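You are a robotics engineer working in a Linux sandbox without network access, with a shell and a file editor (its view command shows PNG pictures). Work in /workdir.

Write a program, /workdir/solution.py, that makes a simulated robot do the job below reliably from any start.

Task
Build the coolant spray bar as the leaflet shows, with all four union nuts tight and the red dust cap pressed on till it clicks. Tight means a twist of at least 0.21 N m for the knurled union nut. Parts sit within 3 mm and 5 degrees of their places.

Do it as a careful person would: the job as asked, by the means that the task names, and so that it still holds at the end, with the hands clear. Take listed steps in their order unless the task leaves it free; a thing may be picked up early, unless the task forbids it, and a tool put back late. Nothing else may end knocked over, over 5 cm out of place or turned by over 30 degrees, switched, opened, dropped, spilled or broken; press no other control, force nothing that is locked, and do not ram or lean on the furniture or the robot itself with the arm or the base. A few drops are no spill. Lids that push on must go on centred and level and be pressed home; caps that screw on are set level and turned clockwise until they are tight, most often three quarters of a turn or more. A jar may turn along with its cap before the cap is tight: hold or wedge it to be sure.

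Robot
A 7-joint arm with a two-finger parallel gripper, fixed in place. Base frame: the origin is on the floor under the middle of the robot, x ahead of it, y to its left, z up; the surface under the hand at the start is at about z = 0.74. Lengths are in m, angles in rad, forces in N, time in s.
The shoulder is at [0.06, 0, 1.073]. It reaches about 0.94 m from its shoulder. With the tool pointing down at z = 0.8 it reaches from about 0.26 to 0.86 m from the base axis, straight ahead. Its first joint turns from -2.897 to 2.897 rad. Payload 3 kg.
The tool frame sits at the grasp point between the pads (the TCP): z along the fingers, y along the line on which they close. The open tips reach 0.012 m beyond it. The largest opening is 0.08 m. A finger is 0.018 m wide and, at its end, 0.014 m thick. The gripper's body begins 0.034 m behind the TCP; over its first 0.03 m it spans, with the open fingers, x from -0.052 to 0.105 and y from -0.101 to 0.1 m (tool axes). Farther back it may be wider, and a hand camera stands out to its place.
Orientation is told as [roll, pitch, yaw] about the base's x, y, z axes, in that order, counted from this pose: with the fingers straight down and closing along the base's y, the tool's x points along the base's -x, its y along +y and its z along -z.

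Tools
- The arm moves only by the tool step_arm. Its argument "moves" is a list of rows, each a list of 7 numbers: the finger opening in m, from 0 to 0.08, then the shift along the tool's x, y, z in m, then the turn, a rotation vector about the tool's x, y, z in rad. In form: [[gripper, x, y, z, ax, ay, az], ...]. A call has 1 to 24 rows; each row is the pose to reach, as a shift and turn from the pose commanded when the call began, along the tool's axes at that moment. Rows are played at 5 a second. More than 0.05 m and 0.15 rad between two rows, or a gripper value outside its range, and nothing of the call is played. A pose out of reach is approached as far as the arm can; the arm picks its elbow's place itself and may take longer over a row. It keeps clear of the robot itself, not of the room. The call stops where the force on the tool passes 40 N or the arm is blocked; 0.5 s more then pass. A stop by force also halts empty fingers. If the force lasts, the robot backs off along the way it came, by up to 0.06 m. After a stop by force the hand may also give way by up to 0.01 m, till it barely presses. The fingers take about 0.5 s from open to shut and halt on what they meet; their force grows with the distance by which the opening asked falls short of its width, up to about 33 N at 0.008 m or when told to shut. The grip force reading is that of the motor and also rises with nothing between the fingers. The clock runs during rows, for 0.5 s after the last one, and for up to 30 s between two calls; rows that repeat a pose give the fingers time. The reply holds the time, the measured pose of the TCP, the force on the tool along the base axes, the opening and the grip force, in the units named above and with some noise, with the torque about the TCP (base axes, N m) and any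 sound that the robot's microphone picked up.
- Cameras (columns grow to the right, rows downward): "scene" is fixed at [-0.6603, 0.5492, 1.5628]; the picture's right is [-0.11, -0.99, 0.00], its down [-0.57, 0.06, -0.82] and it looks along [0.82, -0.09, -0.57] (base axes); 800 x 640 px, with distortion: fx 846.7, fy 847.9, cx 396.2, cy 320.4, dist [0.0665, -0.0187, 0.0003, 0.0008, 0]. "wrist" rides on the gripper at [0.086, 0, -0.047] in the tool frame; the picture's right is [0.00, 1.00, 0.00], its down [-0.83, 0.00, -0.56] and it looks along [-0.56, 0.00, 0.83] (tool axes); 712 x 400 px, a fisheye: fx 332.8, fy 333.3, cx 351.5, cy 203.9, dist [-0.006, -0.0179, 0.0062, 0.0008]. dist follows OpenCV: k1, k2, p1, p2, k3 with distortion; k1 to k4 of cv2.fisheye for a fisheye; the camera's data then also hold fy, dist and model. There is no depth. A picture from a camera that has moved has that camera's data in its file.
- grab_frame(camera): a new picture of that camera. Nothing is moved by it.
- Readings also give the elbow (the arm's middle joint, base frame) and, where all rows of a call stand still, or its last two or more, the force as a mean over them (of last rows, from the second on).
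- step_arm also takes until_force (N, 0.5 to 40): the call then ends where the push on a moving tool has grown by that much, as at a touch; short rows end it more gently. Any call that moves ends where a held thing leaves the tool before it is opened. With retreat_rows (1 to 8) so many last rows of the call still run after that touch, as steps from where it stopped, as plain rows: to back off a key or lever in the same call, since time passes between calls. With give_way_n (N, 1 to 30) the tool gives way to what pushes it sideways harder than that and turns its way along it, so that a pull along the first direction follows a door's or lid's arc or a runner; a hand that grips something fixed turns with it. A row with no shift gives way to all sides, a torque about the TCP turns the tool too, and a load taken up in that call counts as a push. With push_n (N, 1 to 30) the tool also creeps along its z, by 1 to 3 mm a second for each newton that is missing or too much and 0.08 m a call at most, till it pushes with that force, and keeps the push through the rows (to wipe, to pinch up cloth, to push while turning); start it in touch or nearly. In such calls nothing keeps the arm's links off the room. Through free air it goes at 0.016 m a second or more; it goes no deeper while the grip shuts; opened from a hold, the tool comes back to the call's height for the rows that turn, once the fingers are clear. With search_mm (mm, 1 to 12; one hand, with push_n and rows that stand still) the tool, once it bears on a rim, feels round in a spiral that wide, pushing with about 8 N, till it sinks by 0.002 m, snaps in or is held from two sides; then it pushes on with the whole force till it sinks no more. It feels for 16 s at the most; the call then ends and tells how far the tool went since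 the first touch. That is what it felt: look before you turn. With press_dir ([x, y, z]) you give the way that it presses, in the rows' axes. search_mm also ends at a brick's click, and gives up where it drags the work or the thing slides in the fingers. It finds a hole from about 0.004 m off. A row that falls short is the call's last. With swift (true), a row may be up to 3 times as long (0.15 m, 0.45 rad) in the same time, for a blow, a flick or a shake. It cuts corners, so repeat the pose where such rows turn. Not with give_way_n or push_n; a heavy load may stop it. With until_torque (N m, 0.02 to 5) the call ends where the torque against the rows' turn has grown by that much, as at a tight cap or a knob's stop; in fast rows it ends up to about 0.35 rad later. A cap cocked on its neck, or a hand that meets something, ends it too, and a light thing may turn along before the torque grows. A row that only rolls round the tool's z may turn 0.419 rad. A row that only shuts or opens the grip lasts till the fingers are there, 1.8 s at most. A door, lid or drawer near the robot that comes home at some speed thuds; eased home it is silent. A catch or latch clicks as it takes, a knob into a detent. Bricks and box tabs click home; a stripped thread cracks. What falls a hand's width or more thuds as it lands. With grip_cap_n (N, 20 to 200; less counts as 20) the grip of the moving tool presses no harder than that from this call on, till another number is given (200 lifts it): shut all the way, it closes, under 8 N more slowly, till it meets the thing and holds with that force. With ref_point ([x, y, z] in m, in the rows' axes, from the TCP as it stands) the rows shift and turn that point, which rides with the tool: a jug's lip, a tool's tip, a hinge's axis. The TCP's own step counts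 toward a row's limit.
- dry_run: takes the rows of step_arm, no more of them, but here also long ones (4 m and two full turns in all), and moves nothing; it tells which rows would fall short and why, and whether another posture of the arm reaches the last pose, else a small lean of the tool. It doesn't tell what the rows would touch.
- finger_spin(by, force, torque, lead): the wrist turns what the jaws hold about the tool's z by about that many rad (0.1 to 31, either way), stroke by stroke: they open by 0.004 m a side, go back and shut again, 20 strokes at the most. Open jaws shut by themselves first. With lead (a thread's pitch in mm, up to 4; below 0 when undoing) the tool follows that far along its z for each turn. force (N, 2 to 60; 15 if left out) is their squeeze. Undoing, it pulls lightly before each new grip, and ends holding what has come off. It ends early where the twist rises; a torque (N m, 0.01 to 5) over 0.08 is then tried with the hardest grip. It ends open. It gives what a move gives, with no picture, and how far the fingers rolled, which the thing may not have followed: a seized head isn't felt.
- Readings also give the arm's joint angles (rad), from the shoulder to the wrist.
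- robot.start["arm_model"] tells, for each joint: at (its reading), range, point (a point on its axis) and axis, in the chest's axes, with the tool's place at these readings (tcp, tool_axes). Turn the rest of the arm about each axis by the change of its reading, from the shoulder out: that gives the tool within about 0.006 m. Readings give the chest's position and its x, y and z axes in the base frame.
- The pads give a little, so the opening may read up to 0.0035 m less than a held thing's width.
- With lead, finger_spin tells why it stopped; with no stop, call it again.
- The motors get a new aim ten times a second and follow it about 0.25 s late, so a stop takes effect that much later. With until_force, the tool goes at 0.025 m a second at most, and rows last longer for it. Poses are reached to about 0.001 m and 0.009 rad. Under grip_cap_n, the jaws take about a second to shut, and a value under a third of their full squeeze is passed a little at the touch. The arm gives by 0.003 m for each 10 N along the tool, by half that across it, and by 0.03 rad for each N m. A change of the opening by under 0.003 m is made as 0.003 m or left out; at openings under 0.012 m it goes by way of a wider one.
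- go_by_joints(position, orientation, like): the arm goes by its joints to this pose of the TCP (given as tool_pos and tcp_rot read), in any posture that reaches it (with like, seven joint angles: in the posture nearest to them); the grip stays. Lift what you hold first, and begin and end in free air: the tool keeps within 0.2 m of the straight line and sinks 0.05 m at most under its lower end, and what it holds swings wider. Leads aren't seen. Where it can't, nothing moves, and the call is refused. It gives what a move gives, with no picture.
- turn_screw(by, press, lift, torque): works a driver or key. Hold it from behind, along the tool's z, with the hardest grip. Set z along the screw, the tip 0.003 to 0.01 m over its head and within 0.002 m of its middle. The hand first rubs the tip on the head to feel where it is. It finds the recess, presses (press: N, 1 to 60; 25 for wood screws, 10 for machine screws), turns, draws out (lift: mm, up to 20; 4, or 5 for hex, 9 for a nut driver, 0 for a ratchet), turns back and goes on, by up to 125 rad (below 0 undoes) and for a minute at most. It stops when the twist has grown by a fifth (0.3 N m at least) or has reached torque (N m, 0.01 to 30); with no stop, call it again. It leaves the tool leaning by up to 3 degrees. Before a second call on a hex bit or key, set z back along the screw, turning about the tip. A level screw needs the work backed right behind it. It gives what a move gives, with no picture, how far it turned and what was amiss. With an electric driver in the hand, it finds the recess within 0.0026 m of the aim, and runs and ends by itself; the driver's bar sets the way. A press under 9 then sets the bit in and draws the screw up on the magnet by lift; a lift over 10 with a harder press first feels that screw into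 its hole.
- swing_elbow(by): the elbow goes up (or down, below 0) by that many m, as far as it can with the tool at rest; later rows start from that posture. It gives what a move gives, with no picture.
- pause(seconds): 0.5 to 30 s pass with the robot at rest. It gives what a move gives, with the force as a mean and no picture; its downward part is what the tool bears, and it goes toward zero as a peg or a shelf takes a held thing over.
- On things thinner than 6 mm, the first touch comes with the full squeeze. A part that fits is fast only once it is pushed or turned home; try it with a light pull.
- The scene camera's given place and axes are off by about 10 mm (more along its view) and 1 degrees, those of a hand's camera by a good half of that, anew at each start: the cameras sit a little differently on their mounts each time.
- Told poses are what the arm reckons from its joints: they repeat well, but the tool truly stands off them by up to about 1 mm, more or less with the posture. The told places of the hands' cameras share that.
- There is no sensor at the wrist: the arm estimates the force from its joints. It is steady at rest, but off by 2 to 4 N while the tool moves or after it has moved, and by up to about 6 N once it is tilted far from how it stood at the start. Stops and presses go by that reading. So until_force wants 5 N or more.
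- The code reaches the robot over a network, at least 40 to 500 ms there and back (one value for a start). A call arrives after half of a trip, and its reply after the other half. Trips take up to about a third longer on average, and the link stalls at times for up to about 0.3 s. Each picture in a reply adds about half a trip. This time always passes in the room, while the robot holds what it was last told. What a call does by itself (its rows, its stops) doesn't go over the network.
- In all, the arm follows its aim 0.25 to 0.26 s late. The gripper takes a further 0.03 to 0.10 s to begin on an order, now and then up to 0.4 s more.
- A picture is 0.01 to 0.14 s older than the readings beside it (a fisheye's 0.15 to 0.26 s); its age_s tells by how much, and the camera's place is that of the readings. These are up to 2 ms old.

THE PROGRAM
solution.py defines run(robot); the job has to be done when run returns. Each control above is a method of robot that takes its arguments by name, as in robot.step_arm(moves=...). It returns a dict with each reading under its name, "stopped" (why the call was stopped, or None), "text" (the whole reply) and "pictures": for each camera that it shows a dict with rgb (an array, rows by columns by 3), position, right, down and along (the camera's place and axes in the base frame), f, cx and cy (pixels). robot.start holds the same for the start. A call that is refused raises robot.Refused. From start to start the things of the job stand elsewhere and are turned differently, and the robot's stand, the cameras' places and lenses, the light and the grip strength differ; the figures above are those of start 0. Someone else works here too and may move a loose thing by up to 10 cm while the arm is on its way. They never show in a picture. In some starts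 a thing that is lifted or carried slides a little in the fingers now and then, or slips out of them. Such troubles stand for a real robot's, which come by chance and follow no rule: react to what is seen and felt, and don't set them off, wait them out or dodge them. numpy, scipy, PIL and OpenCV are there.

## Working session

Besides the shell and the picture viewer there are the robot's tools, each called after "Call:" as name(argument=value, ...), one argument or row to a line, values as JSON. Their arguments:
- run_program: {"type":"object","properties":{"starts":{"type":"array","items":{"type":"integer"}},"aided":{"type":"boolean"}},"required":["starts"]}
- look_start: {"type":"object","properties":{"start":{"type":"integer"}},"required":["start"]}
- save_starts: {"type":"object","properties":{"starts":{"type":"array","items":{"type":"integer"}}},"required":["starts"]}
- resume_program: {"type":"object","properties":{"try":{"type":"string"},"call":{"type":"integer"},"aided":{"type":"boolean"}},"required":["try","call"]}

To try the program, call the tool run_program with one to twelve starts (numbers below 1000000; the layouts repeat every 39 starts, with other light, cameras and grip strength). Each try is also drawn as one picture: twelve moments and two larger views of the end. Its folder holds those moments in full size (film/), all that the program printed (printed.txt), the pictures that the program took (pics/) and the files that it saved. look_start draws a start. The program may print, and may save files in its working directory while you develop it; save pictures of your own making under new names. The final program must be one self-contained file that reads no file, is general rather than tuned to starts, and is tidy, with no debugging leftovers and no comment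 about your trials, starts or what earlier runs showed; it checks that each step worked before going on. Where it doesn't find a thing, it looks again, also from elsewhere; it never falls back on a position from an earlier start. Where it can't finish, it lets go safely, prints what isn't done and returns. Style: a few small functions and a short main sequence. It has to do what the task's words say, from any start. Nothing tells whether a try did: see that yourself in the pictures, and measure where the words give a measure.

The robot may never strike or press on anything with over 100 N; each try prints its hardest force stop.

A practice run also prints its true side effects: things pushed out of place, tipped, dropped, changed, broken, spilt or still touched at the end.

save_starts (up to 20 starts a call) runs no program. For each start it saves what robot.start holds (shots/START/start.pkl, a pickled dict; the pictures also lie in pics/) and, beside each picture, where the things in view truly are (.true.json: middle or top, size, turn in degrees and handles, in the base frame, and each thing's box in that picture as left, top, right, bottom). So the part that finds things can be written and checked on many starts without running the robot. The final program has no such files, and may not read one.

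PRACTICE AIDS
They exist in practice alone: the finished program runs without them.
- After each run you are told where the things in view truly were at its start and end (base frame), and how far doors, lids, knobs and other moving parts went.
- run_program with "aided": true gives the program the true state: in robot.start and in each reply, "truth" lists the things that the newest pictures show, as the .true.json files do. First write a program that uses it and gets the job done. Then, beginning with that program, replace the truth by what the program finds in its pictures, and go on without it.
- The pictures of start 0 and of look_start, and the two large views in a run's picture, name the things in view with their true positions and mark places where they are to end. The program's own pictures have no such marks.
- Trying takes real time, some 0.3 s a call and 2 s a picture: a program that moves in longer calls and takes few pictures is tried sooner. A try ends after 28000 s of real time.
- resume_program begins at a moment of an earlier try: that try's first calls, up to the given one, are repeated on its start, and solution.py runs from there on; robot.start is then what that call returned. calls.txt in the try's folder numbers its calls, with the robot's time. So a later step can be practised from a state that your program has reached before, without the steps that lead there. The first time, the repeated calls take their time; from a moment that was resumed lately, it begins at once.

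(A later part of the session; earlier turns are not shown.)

```bash
cd /workdir; cat src/j_steps.py; cat devhook.py devhook2.py devhook3.py
```

```text
# ---------------------------------------------------------------- handling a part

def above(arm, stance, opening):
    """The stance lifted till the hand and its load are over all that may lie loose."""
    return raised(stance, max(0.02, -headroom(stance[None], opening, [arm.held.cloud] if arm.held else [])[0]))


def refit(view, part):
    """The resting part, moved a little to where the view shows it."""
    tilt, azimuth = np.arccos(np.clip(part.axis[2], -1, 1)), np.arctan2(part.axis[1], part.axis[0])

    def pose_of(x):
        return rest_pose(part.kind, part.floor - part.sunk, *x, tilt)

    place = align([view], part.outline, pose_of, [*part.middle[:2], azimuth], [MM, MM, 0.05], (6, 4, 3, 2))
    return weigh([view], Part(part.kind, pose_of(place), part.sunk))


def find_in_hand(view, held):
    """The held part, in the tool frame, as the view shows it; it may have slid or turned between the pads."""
    def pose_of(hold):
        return compose(view.tool, held_pose(hold))

    def merit(start, slide, lean):
        hold = align([view], held.outline, pose_of, start, [slide, 0.3 * MM, slide, lean], (4, 3, 2, 2))
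        part = weigh([view], Part(held.kind, pose_of(hold)))
        return part.evidence - 20 * abs(hold - expected)[3] - 40 * lean - 500 * np.linalg.norm((hold - expected)[:3]), part

    expected, rough = hold_of(held.pose), []
    shifts = grid(np.arange(-9, 10), [0], np.arange(-9, 10)) * MM @ view.tool[1].T
    for lean in np.radians(np.arange(-60, 61, 10)):
        start = hold_of(compose((0.003 * UP, about(1, lean)), (held.pose[0] - 0.003 * UP, held.pose[1])))
        score, shift = best_shift([view], Part(held.kind, pose_of(start)), shifts)
        rough.append((score + 1000 * (lean == 0), start + np.r_[shift @ view.tool[1], 0]))
    starts = [start for _, start in sorted(rough, key=lambda entry: -entry[0])[:4]]
    fits = [merit(start, 0.3 * MM, 0.002) for start in (expected, starts[0])] + [merit(start, 2 * MM, 0.1) for start in starts]
    best = max(fits, key=lambda entry: entry[0])[1]
    if best.fit < 0.2:
        raise Trouble(f"the {held.kind} is not in the fingers as it should be")
    return Part(held.kind, relative(view.tool, best.pose), fit=best.fit)


def pick(arm, bench, move):
    """Checks that the part is still there, takes it and lifts it."""
    part, arm.opening = move.part, WIDE_OPEN
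    travel(arm, bench, above(arm, move.pick, WIDE_OPEN))
    arm.lift_elbow()
    seen = refit(arm.look().without([other.cloud for other in bench.loose if other is not part]), part)
    bench.loose.remove(part)
    if seen.fit < GOOD_FIT or np.linalg.norm(seen.middle - part.middle) > 0.004:
        inspect(arm, bench, part.middle[:2])
        raise Trouble(f"the {part.kind} is not where it was")
    stance = stance_of(*compose(seen.pose, relative(rest_like(part, seen), (move.pick[:3], attitude(move.pick[3:])))))
    stance[5] = move.pick[5] + (stance[5] - move.pick[5] + np.pi) % (2 * np.pi) - np.pi
    arm.grip(WIDTH[part.kind] + PLAY)
    top = raised(stance, arm.stance[2] - stance[2])
    arm.settle(top, 0.0006)
    arm.lower(stance[2] + 0.008, 9, 0.004)
    if arm.lower(stance[2], 7) < 0.002:
        arm.grip(0.0)
    if arm.opening or abs(arm.width - WIDTH[part.kind]) > 0.0025:
        arm.grip(WIDTH[part.kind] + PLAY)
        arm.shift(UP * (top[2] - arm.stance[2]))
        inspect(arm, bench, part.middle[:2])
        raise Trouble(f"the fingers missed the {part.kind}")
    arm.held = Part(part.kind, held_pose(hold_of(relative(arm.pose, seen.pose)) * [1, 0, 1, 1]))
    if arm.shift(0.02 * UP, 0.005):
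        raise Trouble(f"the {part.kind} did not come up")


def rest_like(part, other):
    """The part's pose, spun about its axis to be most like the other's."""
    spin = other.pose[1].T @ part.pose[1]
    return part.pose[0], part.pose[1] @ about(2, -np.arctan2(spin[1, 0] - spin[0, 1], spin[0, 0] + spin[1, 1]))


def put_down(arm, bench, stance, floor):
    """Lowers the held part to the floor under the stance and lets go of it."""
    top = above(arm, stance, arm.width)
    travel(arm, bench, top)
    with suppress(Trouble):
        arm.held = find_in_hand(arm.look(), arm.held)
    spot = to_world(arm.pose, arm.held.middle)[:2]
    height = arm.stance[2] - (headroom(arm.stance[None], arm.width, [arm.held.cloud])[0] + LOOSE_TOP - floor) + 0.0007
    arm.lower(height + 0.008, 9, 0.004)
    arm.lower(height, 6)
    let_go(arm, top[2] - height)
    inspect(arm, bench, spot)


def let_go(arm, lift):
    arm.grip(arm.width + PLAY)
    arm.held = None
    arm.shift(UP * lift, 0.008)
    arm.opening = WIDE_OPEN


def locate_port(view, bench, port):
    """How far this view puts the port from its noted place; the arm's reckoning is a little off in every posture."""
    view = view.without([part.cloud for stack in bench.stacks for part in stack])

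    def pose_of(x):
        return bench.bar[0] + x[:3], about(2, x[3]) @ bench.bar[1]

    pose = pose_of(align([view], bar_outline, pose_of, np.zeros(4), [0.3 * MM] * 3 + [0.002], (6, 4, 3, 2)))
    hits = edge_hits([view], bar_outline, pose)
    if hits.sum() < 0.2 * len(hits):
        raise BarMoved("the bar is not where it was")
    return to_world(pose, PORTS[port]) - to_world(bench.bar, PORTS[port])


def locate_seated(view, part, shift, spread):
    """How far the view puts the seated part from its noted place, or None if it does not show it there."""
    def pose_of(x):
        return part.pose[0] + x, part.pose[1]

    found = align([view], part.outline, pose_of, shift, np.multiply(spread, MM), (5, 3, 2, 2))
    fit = weigh([view], Part(part.kind, pose_of(found), part.sunk)).fit
    return found if fit > 0.33 and np.linalg.norm(found - shift) < 0.002 else None


def is_seated(arm, bench, part, port):
    """Whether the part sits at the port: by a look from where the hand is, or else from other sides."""
    views = []
    for _ in range(3):
        near = np.linalg.norm(arm.pose[0] - part.middle) < 0.08 and not views
        views.append(arm.look() if near else look_at(arm, bench, part.middle, 0.14, views))
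        if locate_seated(views[-1], part, locate_port(views[-1], bench, port), (0.4, 0.4, 1)) is not None:
            return True
    return False


def take_aim(arm, bench, port):
    """The stance that seats the held part, from a look at it and at the port."""
    view, kind = arm.look(), arm.held.kind
    held = find_in_hand(view, arm.held)
    view = view.without([to_world(arm.pose, held.cloud)])
    shift = locate_port(view, bench, port)
    if kind in ("nut", "cap"):
        found = locate_seated(view, bench.stacks[port][1], shift, (0.4, 0.4, 0.05))
        shift = shift if found is None else found
    stance = stances_for(seated(bench, kind, port).pose[0] + shift, [arm.stance[5]], 0, hold_of(held.pose))[0]
    stance[5] = arm.stance[5]
    if room_for(arm, bench, raised(stance, 0.002)[None], arm.width + PLAY, bench.stacks[port])[0][0] < 0:
        raise Trouble(f"the {kind} has slid too far in the fingers")
    return stance


def insert(arm, bench, move, port):
    """Brings the held part over the port and lowers it to its seat, feeling for the hole where it has to."""
    kind = move.goal.kind
    depth = ENTRY["cap" if (kind, port) == ("nut", 0) else kind] - SEAT[kind]
    travel(arm, bench, raised(move.place, depth + 0.014))
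    arm.lift_elbow()
    for _ in range(3):
        seat = take_aim(arm, bench, port)
        hover, before = raised(seat, depth + 0.007), arm.stance
        arm.settle(hover, 0.00035)
        if np.linalg.norm((hover - before) * [1, 1, 0, 0.03, 0.03, 0]) < 0.002:
            break
    height = seat[2] + (0.006 if kind == "cap" else 0.0005)
    left = arm.lower(height, 6)
    if left > 0.0018:
        arm.play(np.zeros((3, 3)), push_n=6, search_mm=3.5, press_dir=(-UP @ arm.pose[1]).tolist())
        left = arm.lower(height, 6)
    if left > 0.0018:
        raise Trouble(f"the {kind} does not go in")
    let_go(arm, 0.035)


def hover_upright(arm, bench, port, stance):
    """Goes over the stance at the port and corrects it by a look."""
    travel(arm, bench, raised(stance, 0.035))
    arm.lift_elbow()
    stance[:2] += locate_port(arm.look(), bench, port)[:2]
    arm.settle(raised(stance, 0.035), 0.0005)


def spin_range(arm, bench, port):
    """The stance at the nut from which the hand has most room to turn clockwise, and how far it may turn."""
    step, top = np.radians(5), to_world(bench.bar, PORTS[port])
    stances = stances_for(top + UP * 0.0165, np.arange(72) * step, 0, np.zeros(4))
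    stances = stances[np.argsort(-stances[:, 5])]
    costs = strain(arm, bench, stances, "nut", bench.stacks[port])
    costs += np.cos(stances[:, 5] - place_of(bench.bar)[2] + np.pi / 2) ** 2
    for count in (22, 16, 10):
        sums = np.lib.stride_tricks.sliding_window_view(costs, count + 1).sum(1)
        if np.isfinite(sums.min()):
            return stances[sums.argmin()], count * step
    raise Trouble("there is no room to turn the nut")


def stroke(arm, start, sweep, opening):
    """Turns clockwise with that opening, opens and goes back; gives the mean twist that the wrist read."""
    arm.grip(opening)
    twists, shares = [], np.linspace(0, 0.5, 8)[1:, None]
    for _ in range(2):
        if arm.play(-UP * shares * sweep * 0.0003, -UP * shares * sweep):
            raise Trouble("the hand was stopped while turning the nut")
        twists.append(arm.reply["wrist_torque"][2])
    arm.grip(WIDTH["nut"] + PLAY)
    arm.follow(rows_through([arm.stance, start])[1:])
    return np.mean(twists)


def tighten(arm, bench, kind, port):
    """Turns the nut down, stroke by stroke with the hardest grip, till the twist stays high."""
    arm.opening = WIDTH["nut"] + PLAY
    start, sweep = spin_range(arm, bench, port)
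    hover_upright(arm, bench, port, start)
    idle = np.mean([stroke(arm, raised(start, 0.035), sweep, arm.opening) for _ in range(3)])
    arm.settle(raised(start, 0.035), 0.0005)
    if arm.lower(start[2], 8, 0.003) > 0.002:
        raise Trouble("the fingers cannot get round the nut")
    twists = [0.0] * 4
    while np.mean(twists[-4:]) < NUT_TORQUE and len(twists) < 12 + 34 / sweep:
        twists.append(stroke(arm, start, sweep, 0.0) - idle)
    let_go(arm, 0.04)
    nut = seated(bench, kind, port, THREAD)
    if np.mean(twists[-4:]) < 0.7 * NUT_TORQUE or not is_seated(arm, bench, nut, port):
        raise Trouble("the nut does not get tight")
    bench.stacks[port][2] = nut


def press(arm, bench, kind, port):
    """Presses on the cap with the closed fingertips, harder and harder, and listens for the click."""
    arm.opening, cap = 0.0, bench.stacks[port][-1]
    stances = stances_for(cap.pose[0] + UP * (cap.shape.height + FINGERTIP), np.radians(np.arange(0, 360, 15)), 0, np.zeros(4))
    stance = stances[strain(arm, bench, stances, kind, bench.stacks[port]).argmin()]
    hover_upright(arm, bench, port, stance)
    arm.lower(stance[2] + 0.003, 6)
    for _ in range(20):
        if arm.shift(-0.0015 * UP, 0.0003) or arm.reply["contact_force"][2] > (12 if arm.clicked else 28):
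            break
    arm.shift(UP * 0.06, 0.008)
    arm.grip(WIDE_OPEN)
    if not (arm.clicked and is_seated(arm, bench, cap, port)):
        raise Trouble("the cap does not click")


def berth_for(bench, home):
    """The pose near home, with a free way to it, that brings the bar's ports well within reach; the least move."""
    rim, options = box_skin(-PLATE_SIZE * [500, 500, -1000], PLATE_SIZE * [500, 500, 1000], 8), []
    for length, aside, spin in grid([0.015, 0.025, 0.035, 0.044], np.radians([0, -20, 20, -40, 40]), np.radians([0, -12, 12, -24, 24])):
        pose = home[0] - about(2, bearing_of(home[0]) + aside)[:, 0] * length, about(2, spin) @ home[1]
        way = np.array([to_world((bench.bar[0] + share * (pose[0] - bench.bar[0]), about(2, share * spin) @ home[1]), rim)
                        for share in (0.33, 0.67, 1)])
        crowding = 0.008 - bench.gaps(way, ["bar"], 0.008).min()
        beyond = max(reach_of(to_world(pose, PORTS)).max() - 0.775, 0)
        options.append((10 * beyond + 30 * crowding + length + 0.1 * abs(spin), pose))
    return min(options, key=lambda option: option[0])[1]


def drag_bar(arm, bench, berth):
    """Takes the bar by its middle and slides it to the berth."""
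    arm.opening = 0.06
    stances = stances_for(bench.bar[0] + UP * 0.032, place_of(bench.bar)[2] + np.array([0, np.pi]), 0, np.zeros(4))
    gap, joint_room = room_for(arm, bench, stances, arm.opening)
    if gap.max() < 0.002:
        raise Trouble("there is no room to take hold of the bar")
    stance = stances[np.argmax(joint_room * (gap >= 0.002))]
    travel(arm, bench, raised(stance, 0.06))
    arm.settle(raised(stance, 0.06), 0.001)
    if arm.lower(stance[2], 9, 0.004) < 0.003:
        arm.grip(0.0)
        shares = np.linspace(0, 1, 17)[1:, None]
        twist = Rotation.from_matrix(berth[1] @ bench.bar[1].T).as_rotvec()
        arm.play(shares * (berth[0] - bench.bar[0]) * [1, 1, 0] + 0.003 * UP, shares * twist)
        arm.lower(stance[2] - 0.001, 6)
        bench.move_bar(berth)
    let_go(arm, 0.07)

# ===== dev hook =====
import json as _json, time as _time
np.set_printoptions(precision=4,suppress=True,linewidth=200)
_LOG=open('log.txt','w'); _VJ=open('views.jsonl','w'); TAG=['']; _T0=_time.time()
def log(*x): print('%5.0f'%(_time.time()-_T0),*x,file=_LOG,flush=True)
_look=Arm.look
def _look2(self):
    self.read(self.robot.pause(seconds=0.5))
    r=self.robot.grab_frame(camera="wrist"); self.truth=r.get('truth')
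    _VJ.write(_json.dumps(dict(tag=TAG[0],p=self.pose[0].tolist(),R=self.pose[1].tolist(),w=self.width,mount=list(self.mount),truth=r.get('truth')))+'\n'); _VJ.flush()
    return View(r["pictures"]["wrist"], self.pose, self.width, self.mount)
Arm.look=_look2
_follow=Arm.follow
def _follow2(self,stances,**kw):
    _follow(self,stances,**kw)
    q,room=self.kinematics.solve(stances[-1:]); e=(self.pose[0]-stances[-1,:3])*1e3
    if abs(q[0]-self.joints).max()>.9 or abs(e).max()>3: log('  posture',len(stances),stances[-1].round(2),'err',e.round(1),'q',self.joints.round(2),'plan',q[0].round(2))
Arm.follow=_follow2
_le=Arm.lift_elbow
def _le2(self):
    q=self.joints.copy(); p=self.pose[0].copy(); t=self.reply['time_s']; _le(self)
    if (q!=self.joints).any(): log('  elbow',q.round(2),self.joints.round(2),((self.pose[0]-p)*1e3).round(1),round(self.reply['time_s']-t,1))
Arm.lift_elbow=_le2
import pickle, traceback
KIND={'white check valve':'valve','steel hose tail':'tail','blue strainer':'strainer','brass spray jet':'jet','knurled union nut':'nut','red dust cap':'cap'}
def tiltof(p): return round(float(np.degrees(np.arccos(np.clip(p.axis[2],-1,1)))))
def show(p): return '%s %s t%d f%.2f'%(p.kind,(p.middle*1e3).round(1).tolist(),tiltof(p),p.fit)
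def brief(arm):
    r=arm.reply; extra=[l[:150] for l in r['text'].split('\n') if l and not l.startswith(('time_s','tool_pos','tcp_rot','contact_f','wrist_t','grip_','joint','elbow','chest','truth','stops so','mean force'))]
    return f"t{r['time_s']} {r['tool_pos']} F{r['contact_force']} w{r['grip_width']} {extra}"
def dump(bench,name='bench.pkl'):
    d=dict(bench.__dict__); d['loose']=[p.__dict__ for p in bench.loose]; d['stacks']=[[p.__dict__ for p in s] for s in bench.stacks]
    d['done']=[]
    pickle.dump(d,open(name,'wb'))
def wrap(name,before=None,after=None,tag=None):
    f=globals()[name]
    def g(*a,**k):
        old=TAG[0]
        if tag: TAG[0]=tag(*a) if callable(tag) else tag
        if before: before(*a)
        try: r=f(*a,**k)
        except Exception as e:
            if not getattr(e,'_l',0): e._l=1; log('  !',name,repr(e)[:200])
            raise
        finally: TAG[0]=old
        if after: after(r,*a)
        return r
    globals()[name]=g
wrap('find_bar',tag='first'); wrap('survey',tag='pan'); wrap('search_bench',tag='mid',before=lambda *a:log('search'),after=lambda r,arm,b,*a:dump(b))
wrap('study_bar',tag='cal',after=lambda r,arm,b,v:log('bar',place_of(b.bar),(arm.mount*1e3).round(1)))
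wrap('inspect',tag=lambda arm,b,c:'i %.4f %.4f'%tuple(c),after=lambda r,arm,b,c:log('inspect',c,[show(p) for p in b.loose if np.linalg.norm(p.middle[:2]-c)<.055]))
_travel=travel
def travel(arm,bench,goal):
    try: _travel(arm,bench,goal)
    except Trouble: log('  ! travel',arm.stance.round(4).tolist(),goal.round(4).tolist(),arm.opening); dump(bench,'fail.pkl'); raise
def _tr(arm,kind,near):
    T=[t for t in (getattr(arm,'truth',None) or []) if KIND.get(t['name'])==kind]
    if not T: return ''
    t=min(T,key=lambda t:np.linalg.norm(np.subtract(t['centre'],near))); return ' TRUE %s t%s'%((np.array(t['centre'])*1e3).round(1).tolist(),t['tilt'])
_ARM=[None]
def mm(x): return (np.array(x)*1e3).round(1).tolist()
wrap('pick',tag='pick',before=lambda arm,b,m:log('PICK',show(m.part),'->',show(m.goal),'hold',mm(m.hold[:3]),round(np.degrees(m.hold[3])),'pitch',np.degrees([m.pick[4],m.place[4]]).round(),'t',arm.reply['time_s']),after=lambda r,arm,*a:log('  picked',mm(arm.held.pose[0]),brief(arm)))
wrap('refit',after=lambda r,v,p:log('  refit',show(r),_tr(_ARM[0],r.kind,r.middle)))
wrap('find_in_hand',after=lambda r,v,h:log('  inhand',mm(r.pose[0]),np.degrees(hold_of(r.pose)[3]).round(1),'f%.2f'%r.fit,mm(to_world(v.tool,r.middle)),_tr(_ARM[0],r.kind,to_world(v.tool,r.middle))))
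wrap('locate_port',after=lambda r,v,b,p:log('  port',mm(r)))
_LW=[None]; wrap('weigh',after=lambda r,*a:_LW.__setitem__(0,r))
wrap('locate_seated',after=lambda r,v,p,sh,*a:log('  seated',p.kind,'NO' if r is None else '',mm(_LW[0].pose[0]-p.pose[0]-sh),'f%.2f'%_LW[0].fit,_tr(_ARM[0],p.kind,p.middle)))
_TW=[]; wrap('stroke',after=lambda r,*a:_TW.append(round(float(r),2)))
wrap('spin_range',after=lambda r,*a:log('  spin',r[0].round(3),round(r[1],2)))
wrap('let_go',before=lambda *a:(_TW and log('  twists',_TW),_TW.clear()))
wrap('berth_for',after=lambda r,b,h:log('berth',place_of(h),place_of(r),reach_of(to_world(r,PORTS))))
wrap('take_aim',tag='aim',after=lambda r,arm,*a:log('  aim',mm(r[:3]),np.degrees(r[3:]).round(1)))
for _n in ('insert','is_seated','tighten','press','put_down','back_off','review','drag_bar'): wrap(_n,tag=_n,before=lambda arm,*a,n=_n:log(n.upper(),arm.reply['time_s']),after=lambda r,arm,*a,n=_n:log('  done',n,r))
_lower=Arm.lower
def _lower2(self,h,f,*a):
    r=_lower(self,h,f,*a); log('  lower %.4f left %.1f'%(h,r*1e3),brief(self)); return r
Arm.lower=_lower2
_read=Arm.read
def _read2(self,reply):
    r=_read(self,reply); _ARM[0]=self; t=reply.get('text','')
    if any(k in t for k in ('rolled','felt','sank','slid','left the')) or (r and 'touch' not in r and 'grown' not in r): log('  >',brief(self))
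    return r
Arm.read=_read2

import zlib as _zlib, base64 as _b64
CK=None; MAXT=2600; MAXTROUBLE=3; _NT=[0]
class Abort(BaseException): pass
class Proxy:
    def __init__(s,r,n=0): s._r=r; s.n=n
    def __getattr__(s,k):
        v=getattr(s._r,k)
        if k in('start','Refused') or not callable(v): return v
        def f(*a,**kw):
            s.n+=1; r=v(*a,**kw)
            if 'heard' in r.get('text',''): log('  HEARD',s.n,k,[l for l in r['text'].split('\n') if 'heard' in l],[x for x in r if 'hear' in x or 'sound' in x])
            if r.get('time_s',0)>MAXT: raise Abort('time')
            return r
        return f
def _pd(p): return None if p is None else dict(p.__dict__)
def checkpoint(arm,bench,what=''):
    d=dict(bench.__dict__); d['loose']=[_pd(p) for p in bench.loose]; d['stacks']=[[_pd(p) for p in s] for s in bench.stacks]
    d['done']=[STEPS.index(x) for x in bench.done]
    for k in('top','clutter'): d[k]=np.float16(d[k])
    a=dict(kin=arm.kinematics.__dict__,opening=arm.opening,mount=arm.mount,held=_pd(arm.held),n=arm.robot.n)
    open('ck_%d.bin'%arm.robot.n,'wb').write(_zlib.compress(pickle.dumps((d,a)))); log('CK',arm.robot.n,what)
def restore(robot):
    d,a=pickle.loads(_zlib.decompress(_b64.b64decode(CK))); b=Bench(); b.__dict__.update(d)
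    b.loose=[Part(**p) for p in d['loose']]; b.stacks=[[Part(**p) for p in s] for s in d['stacks']]; b.done={STEPS[i] for i in d['done']}; b.top=np.float32(b.top); b.clutter=np.float32(b.clutter)
    arm=Arm.__new__(Arm); arm.robot=Proxy(robot,a['n']); arm.kinematics=Kinematics.__new__(Kinematics); arm.kinematics.__dict__.update(a['kin'])
    arm.opening,arm.mount,arm.held=a['opening'],a['mount'],a['held'] and Part(**a['held']); arm.clicked=False; arm.read(dict(dict(stopped=None),**robot.start)); return arm,b
for _n in('place','tighten','press'): wrap(_n,before=lambda arm,b,k,p,n=_n:checkpoint(arm,b,(n,k,p)))
wrap('drag_bar',before=lambda arm,b,*a:checkpoint(arm,b,'drag'))
_names=[a.__name__ for a,_,_ in STEPS]
for _n in set(_names): globals()[_n].__name__=_n
STEPS=[(globals()[n],k,p) for n,(_,k,p) in zip(_names,STEPS)]
def _cnt(*a):
    _NT[0]+=1
    if _NT[0]>MAXTROUBLE: raise Abort('troubles')
wrap('review',before=_cnt)
_run=run
def main(robot):
    if CK: work(*restore(robot))
    else: _run(Proxy(robot))
def run(robot):
    try: main(robot)
    except Abort as e: print('ABORT',e)
    except Exception as e: log(traceback.format_exc()); print('CRASH',repr(e))
    log('end',_ARM[0].reply['time_s'])
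```

```bash
cd /workdir; cat lg.sh ck.sh mk.sh build.sh pics.py dev.py mont.py; cat tmp/x5.py; ls runs/023_start13 | head -40
```

```text
#!/bin/bash
# lg.sh dir [from-pattern] : compact log
grep -v "^ *[0-9]* inspect\|posture\|elbow" $1/log.txt | sed -e 's/stopped in row [0-9]*: the force on the tool changed by as much as was asked[^"]*/TOUCH/' -e 's/; the commanded pose[^]]*//' -e 's/^ *[0-9]* //' -e 's/, /,/g' | sed -e "s/stopped in row [0-9]*: //" | grep -v "^ *done \(insert\|tighten\|is_seated True\|recover\)" | awk -v p="${2:-.}" '$0~p{f=1} f' | cut -c1-${W:-230}
#!/bin/bash
# ck.sh runs/X/ck_N.bin [more dev files]: dev build that resumes from a checkpoint
cd /workdir; echo "CK='$(base64 -w0 $1)'" > tmp/ckdata.py; shift; ./mk.sh tmp/ckdata.py "$@"
#!/bin/bash
cd /workdir; ./build.sh devhook.py devhook2.py devhook3.py "$@"
#!/bin/bash
# build.sh [dev files...] : solution.py = src + given dev files
cd /workdir; cat src/*.py "$@" > solution.py; python3 -c "import ast;ast.parse(open('solution.py').read())" && wc -l solution.py
import json,glob,os,sys
def pics(d):
    L=[json.loads(l) for l in open(d+'/views.jsonl')]; F=sorted(glob.glob(d+'/pics/*_wrist.png'),key=lambda f:int(os.path.basename(f).split('_')[0]))[-len(L):]
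    return list(zip(L,F))
if __name__=='__main__':
    print(' '.join('%s:%s'%(os.path.basename(f).split('_')[0],l['tag'][:5]) for l,f in pics(sys.argv[1]) if l['tag'] in sys.argv[2:]))
import json,pickle,glob,os,sys,time
import numpy as np, cv2
np.set_printoptions(precision=4,suppress=True,linewidth=200)
for _f in sorted(glob.glob('/workdir/src/[a-y]_*.py')): exec(compile(open(_f).read(),_f,'exec'))
def loadpic(f):
    d=json.load(open(f[:-4]+'.json')); d['rgb']=cv2.imread(f)[...,::-1].copy(); return d
def toolof(p):
    R=Rotation.from_matrix(np.array([p['right'],p['down'],p['along']]).T@CAMERA[1].T).as_matrix(); return np.array(p['position'])-R@CAMERA[0],R
def loadview(f,mount=np.zeros(6),opening=.08):
    p=loadpic(f); return View(p,toolof(p),opening,mount)
def loadrun(d,mount=None,tags=None):
    """views logged by devhook"""
    L=[json.loads(l) for l in open(d+'/views.jsonl')]; F=sorted(glob.glob(d+'/pics/*_wrist.png'),key=lambda f:int(os.path.basename(f).split('_')[0]))[1:]
    if mount is None: mount=np.array(L[-1]['mount'])
    out=[]
    for l,f in zip(L,F):
        if tags and l['tag'] not in tags: continue
        v=View(loadpic(f),(np.array(l['p']),np.array(l['R'])),l['w'],mount); v.tag=l['tag']; v.file=f; v.truth=l.get('truth'); out.append(v)
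    return out
def draw(v,items,k=1,box=None):
    im=np.clip(v.image,0,255).astype(np.uint8); o=np.zeros(2)
    if box is not None:
        x,y,h=map(int,box); im=cv2.getRectSubPix(im,(2*h+1,2*h+1),(x,y)); o=np.array([x-h,y-h])
    im=cv2.resize(im,None,fx=k,fy=k,interpolation=cv2.INTER_CUBIC)
    for outline,pose,*col in items:
        P=outline(to_local(pose,v.pose[0]))[0]
        for q in v.project(to_world(pose,P)):
            if abs(q).max()<2000: cv2.circle(im,tuple(np.int32(((q-o+.5)*k-.5)*16)),12,col[0] if col else (255,0,255),-1,16,4)
    return im
def tile(ims,cols,out='/workdir/tmp/c.png'):
    h=max(i.shape[0] for i in ims); w=max(i.shape[1] for i in ims)
    ims=[cv2.copyMakeBorder(i,0,h-i.shape[0],0,w-i.shape[1],0) for i in ims]
    while len(ims)%cols: ims.append(np.zeros_like(ims[0]))
    cv2.imwrite(out,np.vstack([np.hstack(ims[i:i+cols]) for i in range(0,len(ims),cols)])[...,::-1])
def label(im,t): cv2.putText(im,t,(3,14),0,.45,(255,255,0),1); return im
KIND={'white check valve':'valve','steel hose tail':'tail','blue strainer':'strainer','brass spray jet':'jet','knurled union nut':'nut','red dust cap':'cap'}
def truepart(t):
    k=KIND[t['name']]; tilt=np.radians(t['tilt']); az=np.radians(t['yaw']+90); c=t['centre']
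    if t['tilt']==0: floor=t['foot_top_z'][0]
    else: floor=BENCH if c[2]<.76 else BENCH+.018
    sunk=STEM[k] if t['tilt']==0 and .742<floor<.757 else 0
    if sunk: floor=BENCH+.018-sunk
    return Part(k,rest_pose(k,floor,c[0],c[1],az,tilt),sunk),(floor,c[0],c[1],az,tilt)
def instances(runs):
    out=[]
    for d in runs:
        V=loadrun(d); s=int(d.split('start')[1])%39
        P=[t for t in json.load(open(f'/workdir/shots/{s}/pics/000_scene.true.json'))['things'] if t['size'][0]<.05]; P.sort(key=lambda t:-bearing_of(np.array(t['centre'])))
        for i,t in enumerate(P):
            W=[v for v in V if v.tag=='p%d'%i]
            if len(W)==2 and any(u['name']==t['name'] and np.linalg.norm(np.subtract(u['centre'],t['centre']))<.003 for u in W[1].truth): out.append((t,W,d))
    return out
def loadbench(d):
    V=loadrun(d); b=Bench(); P=[v for v in V if v.tag=='pan']; C=[v for v in V if v.tag=='cal']
    s=int(d.split('start')[1])%39; B=json.load(open(f'/workdir/shots/{s}/pics/000_scene.true.json'))['things'][0]
    b.bar,m,q=calibrate(C,[[*B['centre'][:2],np.radians(B['yaw'])]],np.zeros(6))
    for v in V: v.set_mount(m)
    b.boards=[flat_pose(*f[0]) for f in find_boards(P)]; b.leaflet=flat_pose(*find_leaflet(P)[0]); b.top=find_bench_top(P)
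    return b,V
def unpickle(d):
    D=pickle.load(open(d+'/bench.pkl','rb')); b=Bench(); b.__dict__.update(D); b.clutter=b.clutter if isinstance(b.clutter,np.ndarray) else Bench().clutter; b.loose=[Part(**p) for p in D['loose']]; b.stacks=[[Part(**p) for p in s] for s in D['stacks']]; return b
class FakeArm:
    def __init__(self,s=0):
        st=pickle.load(open(f'/workdir/shots/{s}/start.pkl','rb')); self.kinematics=Kinematics(st); self.opening=.08; self.stance=np.array([.45,.3,1,0,0,.6])
def spotof(v): return np.array([float(x) for x in v.tag.split()[1:]])
import cv2,sys,numpy as np
# usage: mont.py out cols scale [crop x0,y0,x1,y1|-] files...
out,cols,k,crop=sys.argv[1],int(sys.argv[2]),float(sys.argv[3]),sys.argv[4]
ims=[]
for f in sys.argv[5:]:
    im=cv2.imread(f)
    if crop!='-':
        x0,y0,x1,y1=map(int,crop.split(',')); im=im[y0:y1,x0:x1]
    im=cv2.resize(im,None,fx=k,fy=k,interpolation=cv2.INTER_CUBIC if k>1 else cv2.INTER_AREA)
    cv2.putText(im,f.split('/')[-1][:-4],(3,14),0,.45,(0,255,255),1)
    ims.append(im)
h=max(i.shape[0] for i in ims); w=max(i.shape[1] for i in ims)
ims=[cv2.copyMakeBorder(i,0,h-i.shape[0],0,w-i.shape[1],0) for i in ims]
while len(ims)%cols: ims.append(np.zeros_like(ims[0]))
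cv2.imwrite(out,np.vstack([np.hstack(ims[i:i+cols]) for i in range(0,len(ims),cols)]))
def main(robot):
    arm,bench=restore(robot); bench.stacks[3].append(seated(bench,'nut',3)); advance(arm,bench)
def capz(arm): arm.look(); return [(t['centre'],t['foot_top_z'],t['tilt']) for t in arm.truth if 'cap' in t['name']]
def press_cap(arm,bench):
    log(capz(arm))
    arm.opening = 0.0
    stance = spin_stance(arm, bench, to_world(bench.bar, PORTS[0]), SEAT["cap"] + SHAPES["cap"].height)
    travel(arm, bench, raised(stance, 0.03))
    stance[:2] = locate_port(arm.look(), bench, 0)[:2]
    arm.settle(raised(stance, 0.03), 0.0005); log(capz(arm))
    arm.lower(.8575, 6)
    for k in range(22):
        arm.play([-UP*(.0003 if k<8 else .002)]*3); log(brief(arm),arm.reply.get('mean force'))
        if arm.reply['contact_force'][2]>28: break
    arm.shift(UP*.04); arm.opening=.08; arm.shift(UP*.01); log(capz(arm))
bench.pkl
calls.txt
ck_243.bin
ck_305.bin
ck_368.bin
ck_391.bin
ck_425.bin
ck_449.bin
ck_471.bin
ck_494.bin
ck_514.bin
ck_531.bin
ck_552.bin
ck_621.bin
ck_677.bin
film
film.png
log.txt
pics
printed.txt
solution.py
views.jsonl
```

```bash
cd /workdir; W=190 ./lg.sh runs/023_start13 "place', 'jet', 1" | head -90
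```

```text
(no output)
```

```bash
cd /workdir; grep -n "CK\| ! " runs/023_start13/log.txt | cut -c1-150; W=190 ./lg.sh runs/023_start13 "CK 514" | head -120
```

```text
26:  374 CK 243 drag
35:  468 CK 305 drag
47:  551 CK 368 ('place', 'valve', 0)
48:  551 PICK valve [209.5, 690.7, 748.2] t76 f0.66 -> valve [460.8, 524.4, 790.1] t0 f0.00 hold [9.1, 0.0, 27.7] -24 pitch [ 52. -24.] t 642.4
71:  577 CK 391 ('place', 'strainer', 1)
72:  578 PICK strainer [379.0, 537.0, 751.0] t0 f0.69 -> strainer [524.3, 532.1, 790.1] t0 f0.00 hold [-8.8, 0.0, 26.5] 8 pitch [8. 8.] t 685.0
93:  608 CK 425 ('place', 'strainer', 2)
94:  608 PICK strainer [347.9, 563.6, 751.0] t0 f0.63 -> strainer [579.9, 538.9, 790.1] t0 f0.00 hold [0.0, 0.0, 26.0] 0 pitch [ 0. -0.] t 725.7
112:  637 CK 449 ('place', 'strainer', 3)
113:  637 PICK strainer [267.1, 746.1, 756.0] t0 f0.70 -> strainer [635.5, 545.6, 790.1] t0 f0.00 hold [0.0, 0.0, 26.0] 0 pitch [ 0. -0.] t 762.0
128:  664 CK 471 ('place', 'tail', 0)
129:  664 PICK tail [237.9, 654.9, 761.5] t0 f0.67 -> tail [460.8, 524.4, 818.6] t0 f0.00 hold [0.0, 0.0, 27.0] 0 pitch [0. 0.] t 794.9
144:  688 CK 494 ('place', 'jet', 1)
145:  688 PICK jet [450.8, 674.9, 766.0] t0 f0.70 -> jet [524.3, 532.1, 809.1] t0 f0.00 hold [0.0, 0.0, 19.5] 0 pitch [0. 0.] t 827.3
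150:  706   ! pick Trouble('the fingers missed the jet')
151:  706 BACK_OFF 851.6
159:  710 CK 514 ('place', 'jet', 1)
160:  710 PICK jet [450.8, 675.4, 766.0] t0 f0.69 -> jet [524.3, 532.1, 809.1] t0 f0.00 hold [0.0, 0.0, 19.5] 0 pitch [0. 0.] t 857.9
175:  733 CK 531 ('place', 'jet', 2)
176:  733 PICK jet [276.6, 621.9, 747.6] t102 f0.48 -> jet [579.9, 538.9, 809.1] t0 f0.00 hold [-16.3, 0.0, 15.6] 74 pitch [-28.  74.] t 881.6
191:  762 CK 552 ('place', 'jet', 3)
192:  797 PICK jet [459.4, 586.9, 747.6] t102 f0.55 -> jet [276.0, 568.0, 747.6] t102 f0.00 hold [-14.8, 0.0, -4.3] 142 pitch [40. 40.] t 915.6
198:  833   ! find_in_hand Trouble('the jet is not in the fingers as it should be')
204:  847 PICK jet [282.1, 567.5, 747.6] t102 f0.62 -> jet [635.5, 545.6, 809.1] t0 f0.00 hold [10.1, 0.0, 22.2] -50 pitch [ 52. -50.] t 1000.7
225:  883   ! place Trouble('the jet is not seated')
226:  883 BACK_OFF 1046.0
244:  899 CK 621 ('place', 'jet', 3)
251:  985   ! place Trouble('there is no jet that can be taken')
252:  985 BACK_OFF 1153.6
260:  993 CK 677 ('place', 'jet', 3)
266: 1072   ! place Trouble('there is no jet that can be taken')
267: 1072 BACK_OFF 1251.9
CK 514 ('place','jet',1)
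PICK jet [450.8,675.4,766.0] t0 f0.69 -> jet [524.3,532.1,809.1] t0 f0.00 hold [0.0,0.0,19.5] 0 pitch [0. 0.] t 857.9
  refit jet [451.2,675.3,766.0] t0 f0.73  TRUE [449.0,676.0,767.0] t0
  lower 0.7815 left -0.3 t866.0 [0.4517,0.6757,0.7812] F[1.0,0.1,-0.1] w0.0184 []
  lower 0.7735 left 0.4 t867.4 [0.4512,0.6754,0.7739] F[0.8,-0.5,-0.6] w0.0184 []
  picked [0.0,-0.0,20.2] t870.0 [0.4514,0.6754,0.7932] F[0.5,-0.4,-0.8] w0.0111 []
INSERT 870.0
  inhand [-0.0,-0.1,19.9] 0.3 f0.26 [524.7,532.2,827.2]  TRUE [522.0,533.0,828.0] t1
  port [-0.2,0.2,0.3]
  aim [524.2,532.4,817.3] [ 0.   0.3 -0.2]
  lower 0.8178 left 0.0 t877.2 [0.5242,0.532,0.8178] F[1.2,0.3,-1.1] w0.0111 []
IS_SEATED 880.5
  port [-0.9,0.2,0.1]
  seated jet  [-0.0,0.2,0.6] f0.54  TRUE [522.0,533.0,810.0] t0
CK 531 ('place','jet',2)
PICK jet [276.6,621.9,747.6] t102 f0.48 -> jet [579.9,538.9,809.1] t0 f0.00 hold [-16.3,0.0,15.6] 74 pitch [-28.  74.] t 881.6
  refit jet [276.6,622.1,747.6] t102 f0.67  TRUE [275.0,622.0,747.0] t102
  lower 0.7642 left 0.2 t893.8 [0.2695,0.6147,0.7644] F[-0.2,0.6,-0.9] w0.0187 []
  lower 0.7562 left 0.6 t895.4 [0.2695,0.6151,0.7568] F[0.6,0.6,-0.7] w0.0187 []
  picked [-16.0,-0.0,16.1] t898.0 [0.2692,0.6145,0.7766] F[0.6,0.9,-2.7] w0.0106 []
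INSERT 898.0
  inhand [-17.0,-0.0,16.2] 74.1 f0.37 [579.5,538.8,826.5]  TRUE [579.0,539.0,828.0] t0
  port [-1.2,0.1,-0.3]
  aim [581.7,528.4,817.6] [ -0.   74.1 -74.3]
  lower 0.8181 left 0.4 t911.9 [0.5819,0.5287,0.8185] F[-1.2,1.0,-2.5] w0.0106 []
IS_SEATED 914.5
  port [-1.2,0.0,-0.3]
  seated jet  [-0.2,0.3,-0.4] f0.76  TRUE [578.0,540.0,810.0] t0
CK 552 ('place','jet',3)
PICK jet [459.4,586.9,747.6] t102 f0.55 -> jet [276.0,568.0,747.6] t102 f0.00 hold [-14.8,0.0,-4.3] 142 pitch [40. 40.] t 915.6
  refit jet [459.5,587.0,747.6] t102 f0.46  TRUE [458.0,587.0,747.0] t102
  lower 0.7643 left -0.2 t965.4 [0.4611,0.5862,0.7641] F[1.1,-0.2,0.1] w0.0186 []
  lower 0.7563 left 1.1 t966.8 [0.4619,0.5853,0.7574] F[0.3,-0.1,2.8] w0.0186 []
  picked [-15.7,0.0,-3.7] t969.4 [0.4614,0.5855,0.7756] F[0.1,0.1,-1.6] w0.0108 []
PUT_DOWN 969.4
  ! find_in_hand Trouble('the jet is not in the fingers as it should be')
  lower 0.7661 left -0.3 t982.8 [0.2738,0.5678,0.7658] F[0.5,0.5,-0.8] w0.0108 []
  lower 0.7581 left 0.3 t984.2 [0.2742,0.5681,0.7584] F[0.6,-0.6,-1.1] w0.0108 []
  done put_down None
PICK jet [282.1,567.5,747.6] t102 f0.62 -> jet [635.5,545.6,809.1] t0 f0.00 hold [10.1,0.0,22.2] -50 pitch [ 52. -50.] t 1000.7
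  refit jet [282.1,567.8,747.6] t102 f0.60  TRUE [280.0,568.0,747.0] t102
  lower 0.7638 left -0.4 t1014.2 [0.2694,0.5698,0.7634] F[-0.1,-0.1,-0.3] w0.0187 []
  lower 0.7558 left 0.8 t1015.6 [0.2701,0.5703,0.7566] F[1.3,0.0,-1.7] w0.0187 []
  picked [9.8,-0.0,22.6] t1018.2 [0.2702,0.5699,0.7763] F[-0.5,1.2,-2.2] w0.0106 []
INSERT 1018.2
  inhand [9.9,0.2,22.6] -49.9 f0.47 [634.8,545.8,827.0]  TRUE [634.0,546.0,828.0] t1
  port [-0.8,0.2,-0.5]
  aim [640.3,536.5,818.6] [  0.  -49.9 120. ]
  lower 0.8191 left 0.6 t1030.2 [0.6406,0.5368,0.8197] F[0.6,0.0,-0.4] w0.0106 []
IS_SEATED 1032.8
  port [-0.8,0.2,-0.3]
  seated jet NO [-0.0,-0.0,-0.3] f0.00  TRUE [578.0,540.0,810.0] t0
  port [-0.7,0.4,0.2]
  seated jet NO [-0.1,-0.2,-1.5] f0.00  TRUE [578.0,540.0,810.0] t0
  port [-0.4,0.2,-0.1]
  seated jet NO [-0.1,0.0,-1.9] f0.00  TRUE [578.0,540.0,810.0] t0
  done is_seated False
  ! place Trouble('the jet is not seated')
BACK_OFF 1046.0
  done back_off None
REVIEW 1047.2
IS_SEATED 1047.2
  port [-0.3,0.3,-0.2]
  seated jet NO [-0.3,0.0,-2.1] f0.00  TRUE [578.0,540.0,810.0] t0
  port [-0.6,0.2,-0.3]
  seated jet NO [0.0,-0.2,-2.0] f0.00  TRUE [578.0,540.0,810.0] t0
  port [-0.6,0.4,-0.1]
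  seated jet NO [0.3,0.0,-1.8] f0.00  TRUE [578.0,540.0,810.0] t0
  done is_seated False
IS_SEATED 1062.0
  port [-0.6,0.5,-0.2]
  seated strainer  [-0.0,0.1,-0.2] f0.75  TRUE [633.0,547.0,790.0] t0
  done review None
CK 621 ('place','jet',3)
search
  ! place Trouble('there is no jet that can be taken')
BACK_OFF 1153.6
  done back_off None
REVIEW 1162.6
IS_SEATED 1162.6
  port [-0.7,0.6,-0.2]
  seated strainer  [-0.2,-0.2,-1.0] f0.75  TRUE [633.0,547.0,790.0] t0
  done review None
CK 677 ('place','jet',3)
search
  ! place Trouble('there is no jet that can be taken')
BACK_OFF 1251.9
  done back_off None
end 1259.2
```

```bash
cd /workdir; for s in 13 5 9 15 2 27; do echo == $s; grep -B6 "fingers missed\|not where it was\|left the" runs/023_start$s/log.txt | grep -v "inspect\|posture\|elbow" | sed -e 's/, /,/g' -e 's/^ *[0-9]* //' | cut -c1-260; done
```

```text
== 13
CK 494 ('place','jet',1)
PICK jet [450.8,674.9,766.0] t0 f0.70 -> jet [524.3,532.1,809.1] t0 f0.00 hold [0.0,0.0,19.5] 0 pitch [0. 0.] t 827.3
  refit jet [450.6,675.6,766.0] t0 f0.66  TRUE [449.0,675.0,767.0] t0
  lower 0.7815 left 0.2 t836.7 [0.45,0.6758,0.7817] F[1.8,1.1,1.4] w0.0191 []
  lower 0.7735 left -0.6 t838.3 [0.45,0.6757,0.7729] F[1.6,0.2,0.8] w0.0191 []
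  ! pick Trouble('the fingers missed the jet')
== 5
  lower 0.7724 left 0.4 t714.4 [0.4011,0.5542,0.7728] F[-1.4,-1.1,0.8] w0.0106 []
  done put_down None
PICK tail [404.0,551.5,765.7] t96 f0.41 -> tail [669.6,459.7,817.3] t0 f0.00 hold [13.0,0.0,25.7] -44 pitch [ 52. -44.] t 729.0
  refit tail [404.2,552.0,765.7] t96 f0.27  TRUE [404.0,553.0,766.0] t96
  ! pick Trouble('the tail is not where it was')
--
PICK jet [558.5,362.3,747.6] t102 f0.47 -> jet [532.0,296.0,747.6] t102 f0.00 hold [16.5,0.0,3.1] -102 pitch [0. 0.] t 1016.3
  refit jet [558.4,361.7,747.6] t102 f0.61  TRUE [559.0,363.0,748.0] t102
  lower 0.7613 left -0.6 t1040.0 [0.5609,0.365,0.7607] F[0.0,-0.2,0.1] w0.0188 []
  lower 0.7533 left 0.8 t1041.5 [0.5607,0.3652,0.7541] F[-1.1,-0.2,1.5] w0.0188 []
  ! pick Trouble('the fingers missed the jet')
== 9
PICK jet [560.0,383.3,752.0] t0 f0.63 -> jet [549.2,467.6,809.0] t0 f0.00 hold [0.0,0.0,19.5] 0 pitch [0. 0.] t 721.1
  refit jet [559.9,383.3,752.0] t0 f0.57  TRUE [560.0,383.0,752.0] t0
  lower 0.7675 left -0.6 t737.8 [0.5605,0.3831,0.7669] F[-0.9,-0.5,-0.4] w0.0185 []
  > t739.5 [0.5609,0.384,0.7659] F[-0.9,-0.8,0.8] w0.0185 ["stopped in row 4: the force on the tool changed by as much as was asked; the commanded pose now lies on the row's line,as far along as the tool got"]
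  lower 0.7595 left 6.4 t739.5 [0.5609,0.384,0.7659] F[-0.9,-0.8,0.8] w0.0185 ["stopped in row 4: the force on the tool changed by as much as was asked; the commanded pose now lies on the row's line,as far along as the tool got"]
  ! pick Trouble('the fingers missed the jet')
--
  done is_seated True
  done tighten None
CK 1006 ('place','cap',0)
PICK cap [727.0,249.1,767.0] t0 f0.52 -> cap [487.5,450.5,835.0] t0 f0.00 hold [0.0,0.0,16.0] 0 pitch [ 0. -0.] t 2006.0
  refit cap [727.2,248.5,767.0] t0 f0.00  TRUE [781.0,198.0,767.0] t0
  ! pick Trouble('the cap is not where it was')
== 15
== 2
PICK jet [406.2,646.7,766.0] t0 f0.70 -> jet [549.1,402.8,808.4] t0 f0.00 hold [0.0,0.0,19.5] 0 pitch [ 0. -0.] t 608.1
  refit jet [406.4,647.0,766.0] t0 f0.77  TRUE [407.0,647.0,767.0] t0
  lower 0.7815 left 0.5 t619.0 [0.4064,0.6468,0.782] F[0.6,2.3,-0.9] w0.0185 []
  lower 0.7735 left -0.1 t620.5 [0.4065,0.6475,0.7734] F[1.0,2.4,0.1] w0.0185 []
  picked [0.4,-0.0,18.9] t623.0 [0.4058,0.6468,0.7928] F[0.8,0.7,-1.6] w0.0112 []
INSERT 623.0
  > t625.9 [0.5278,0.4411,0.834] F[0.0,0.2,-1.0] w0.0 ['stopped in row 11: the held thing left the tool; the commanded pose is now the measured one']
  ! travel [0.5278,0.4411,0.834,-0.005,0.0,1.576] [0.5491,0.4028,0.8339,0.0,-0.0,1.5708] 0.0
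  ! insert Trouble('the arm was stopped: stopped in row 11: the held thing left the tool; the commanded pose is now the measured one')
--
PICK nut [656.5,243.7,769.5] t0 f0.65 -> nut [638.0,483.3,800.4] t0 f0.00 hold [0.0,0.0,21.0] 0 pitch [0. 0.] t 741.8
  refit nut [656.6,243.5,769.5] t0 f0.61  TRUE [657.0,244.0,769.0] t0
  lower 0.7870 left 0.4 t750.0 [0.6563,0.2442,0.7874] F[0.0,0.9,-1.3] w0.0374 []
  lower 0.7790 left 0.1 t751.5 [0.657,0.2439,0.7791] F[-0.4,2.0,-0.8] w0.0374 []
  picked [0.1,0.0,20.9] t754.1 [0.6569,0.2438,0.7989] F[1.1,1.9,-3.0] w0.029 []
INSERT 754.1
  > t756.1 [0.6456,0.3844,0.8563] F[0.8,1.9,0.0] w0.0 ['stopped in row 9: the held thing left the tool; the commanded pose is now the measured one']
  ! travel [0.6456,0.3844,0.8563,0.003,0.002,2.356] [0.638,0.4833,0.8744,0.0,0.0,2.3562] 0.0
  ! insert Trouble('the arm was stopped: stopped in row 9: the held thing left the tool; the commanded pose is now the measured one')
== 27
```

```bash
cd /workdir; sed -n 496,514p runs/023_start13/calls.txt | cut -c1-330; head -c 1200 runs/023_start13/printed.txt; ls runs/023_start13/pics | head -5;  ls runs/023_start13/pics | wc -l
```

```text
496 831.7 s pause
497 831.8 s grab_frame
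498 833.1 s step_arm
499 834.1 s step_arm
500 836.7 s step_arm
501 838.3 s step_arm
502 839.5 s step_arm
503 841.0 s step_arm
504 842.1 s step_arm
505 844.2 s step_arm
506 845.3 s pause
507 845.4 s grab_frame
508 850.5 s step_arm
509 851.6 s pause
510 851.7 s grab_frame
511 853.9 s step_arm
512 856.8 s step_arm
513 857.9 s pause
514 858.0 s grab_frame
port 2: the fingers missed the jet
port 4: the jet is not seated
port 4: there is no jet that can be taken
port 4: there is no jet that can be taken
ABORT troubles
000_scene.json
000_scene.png
000_wrist.json
000_wrist.png
003_wrist.json
366
```

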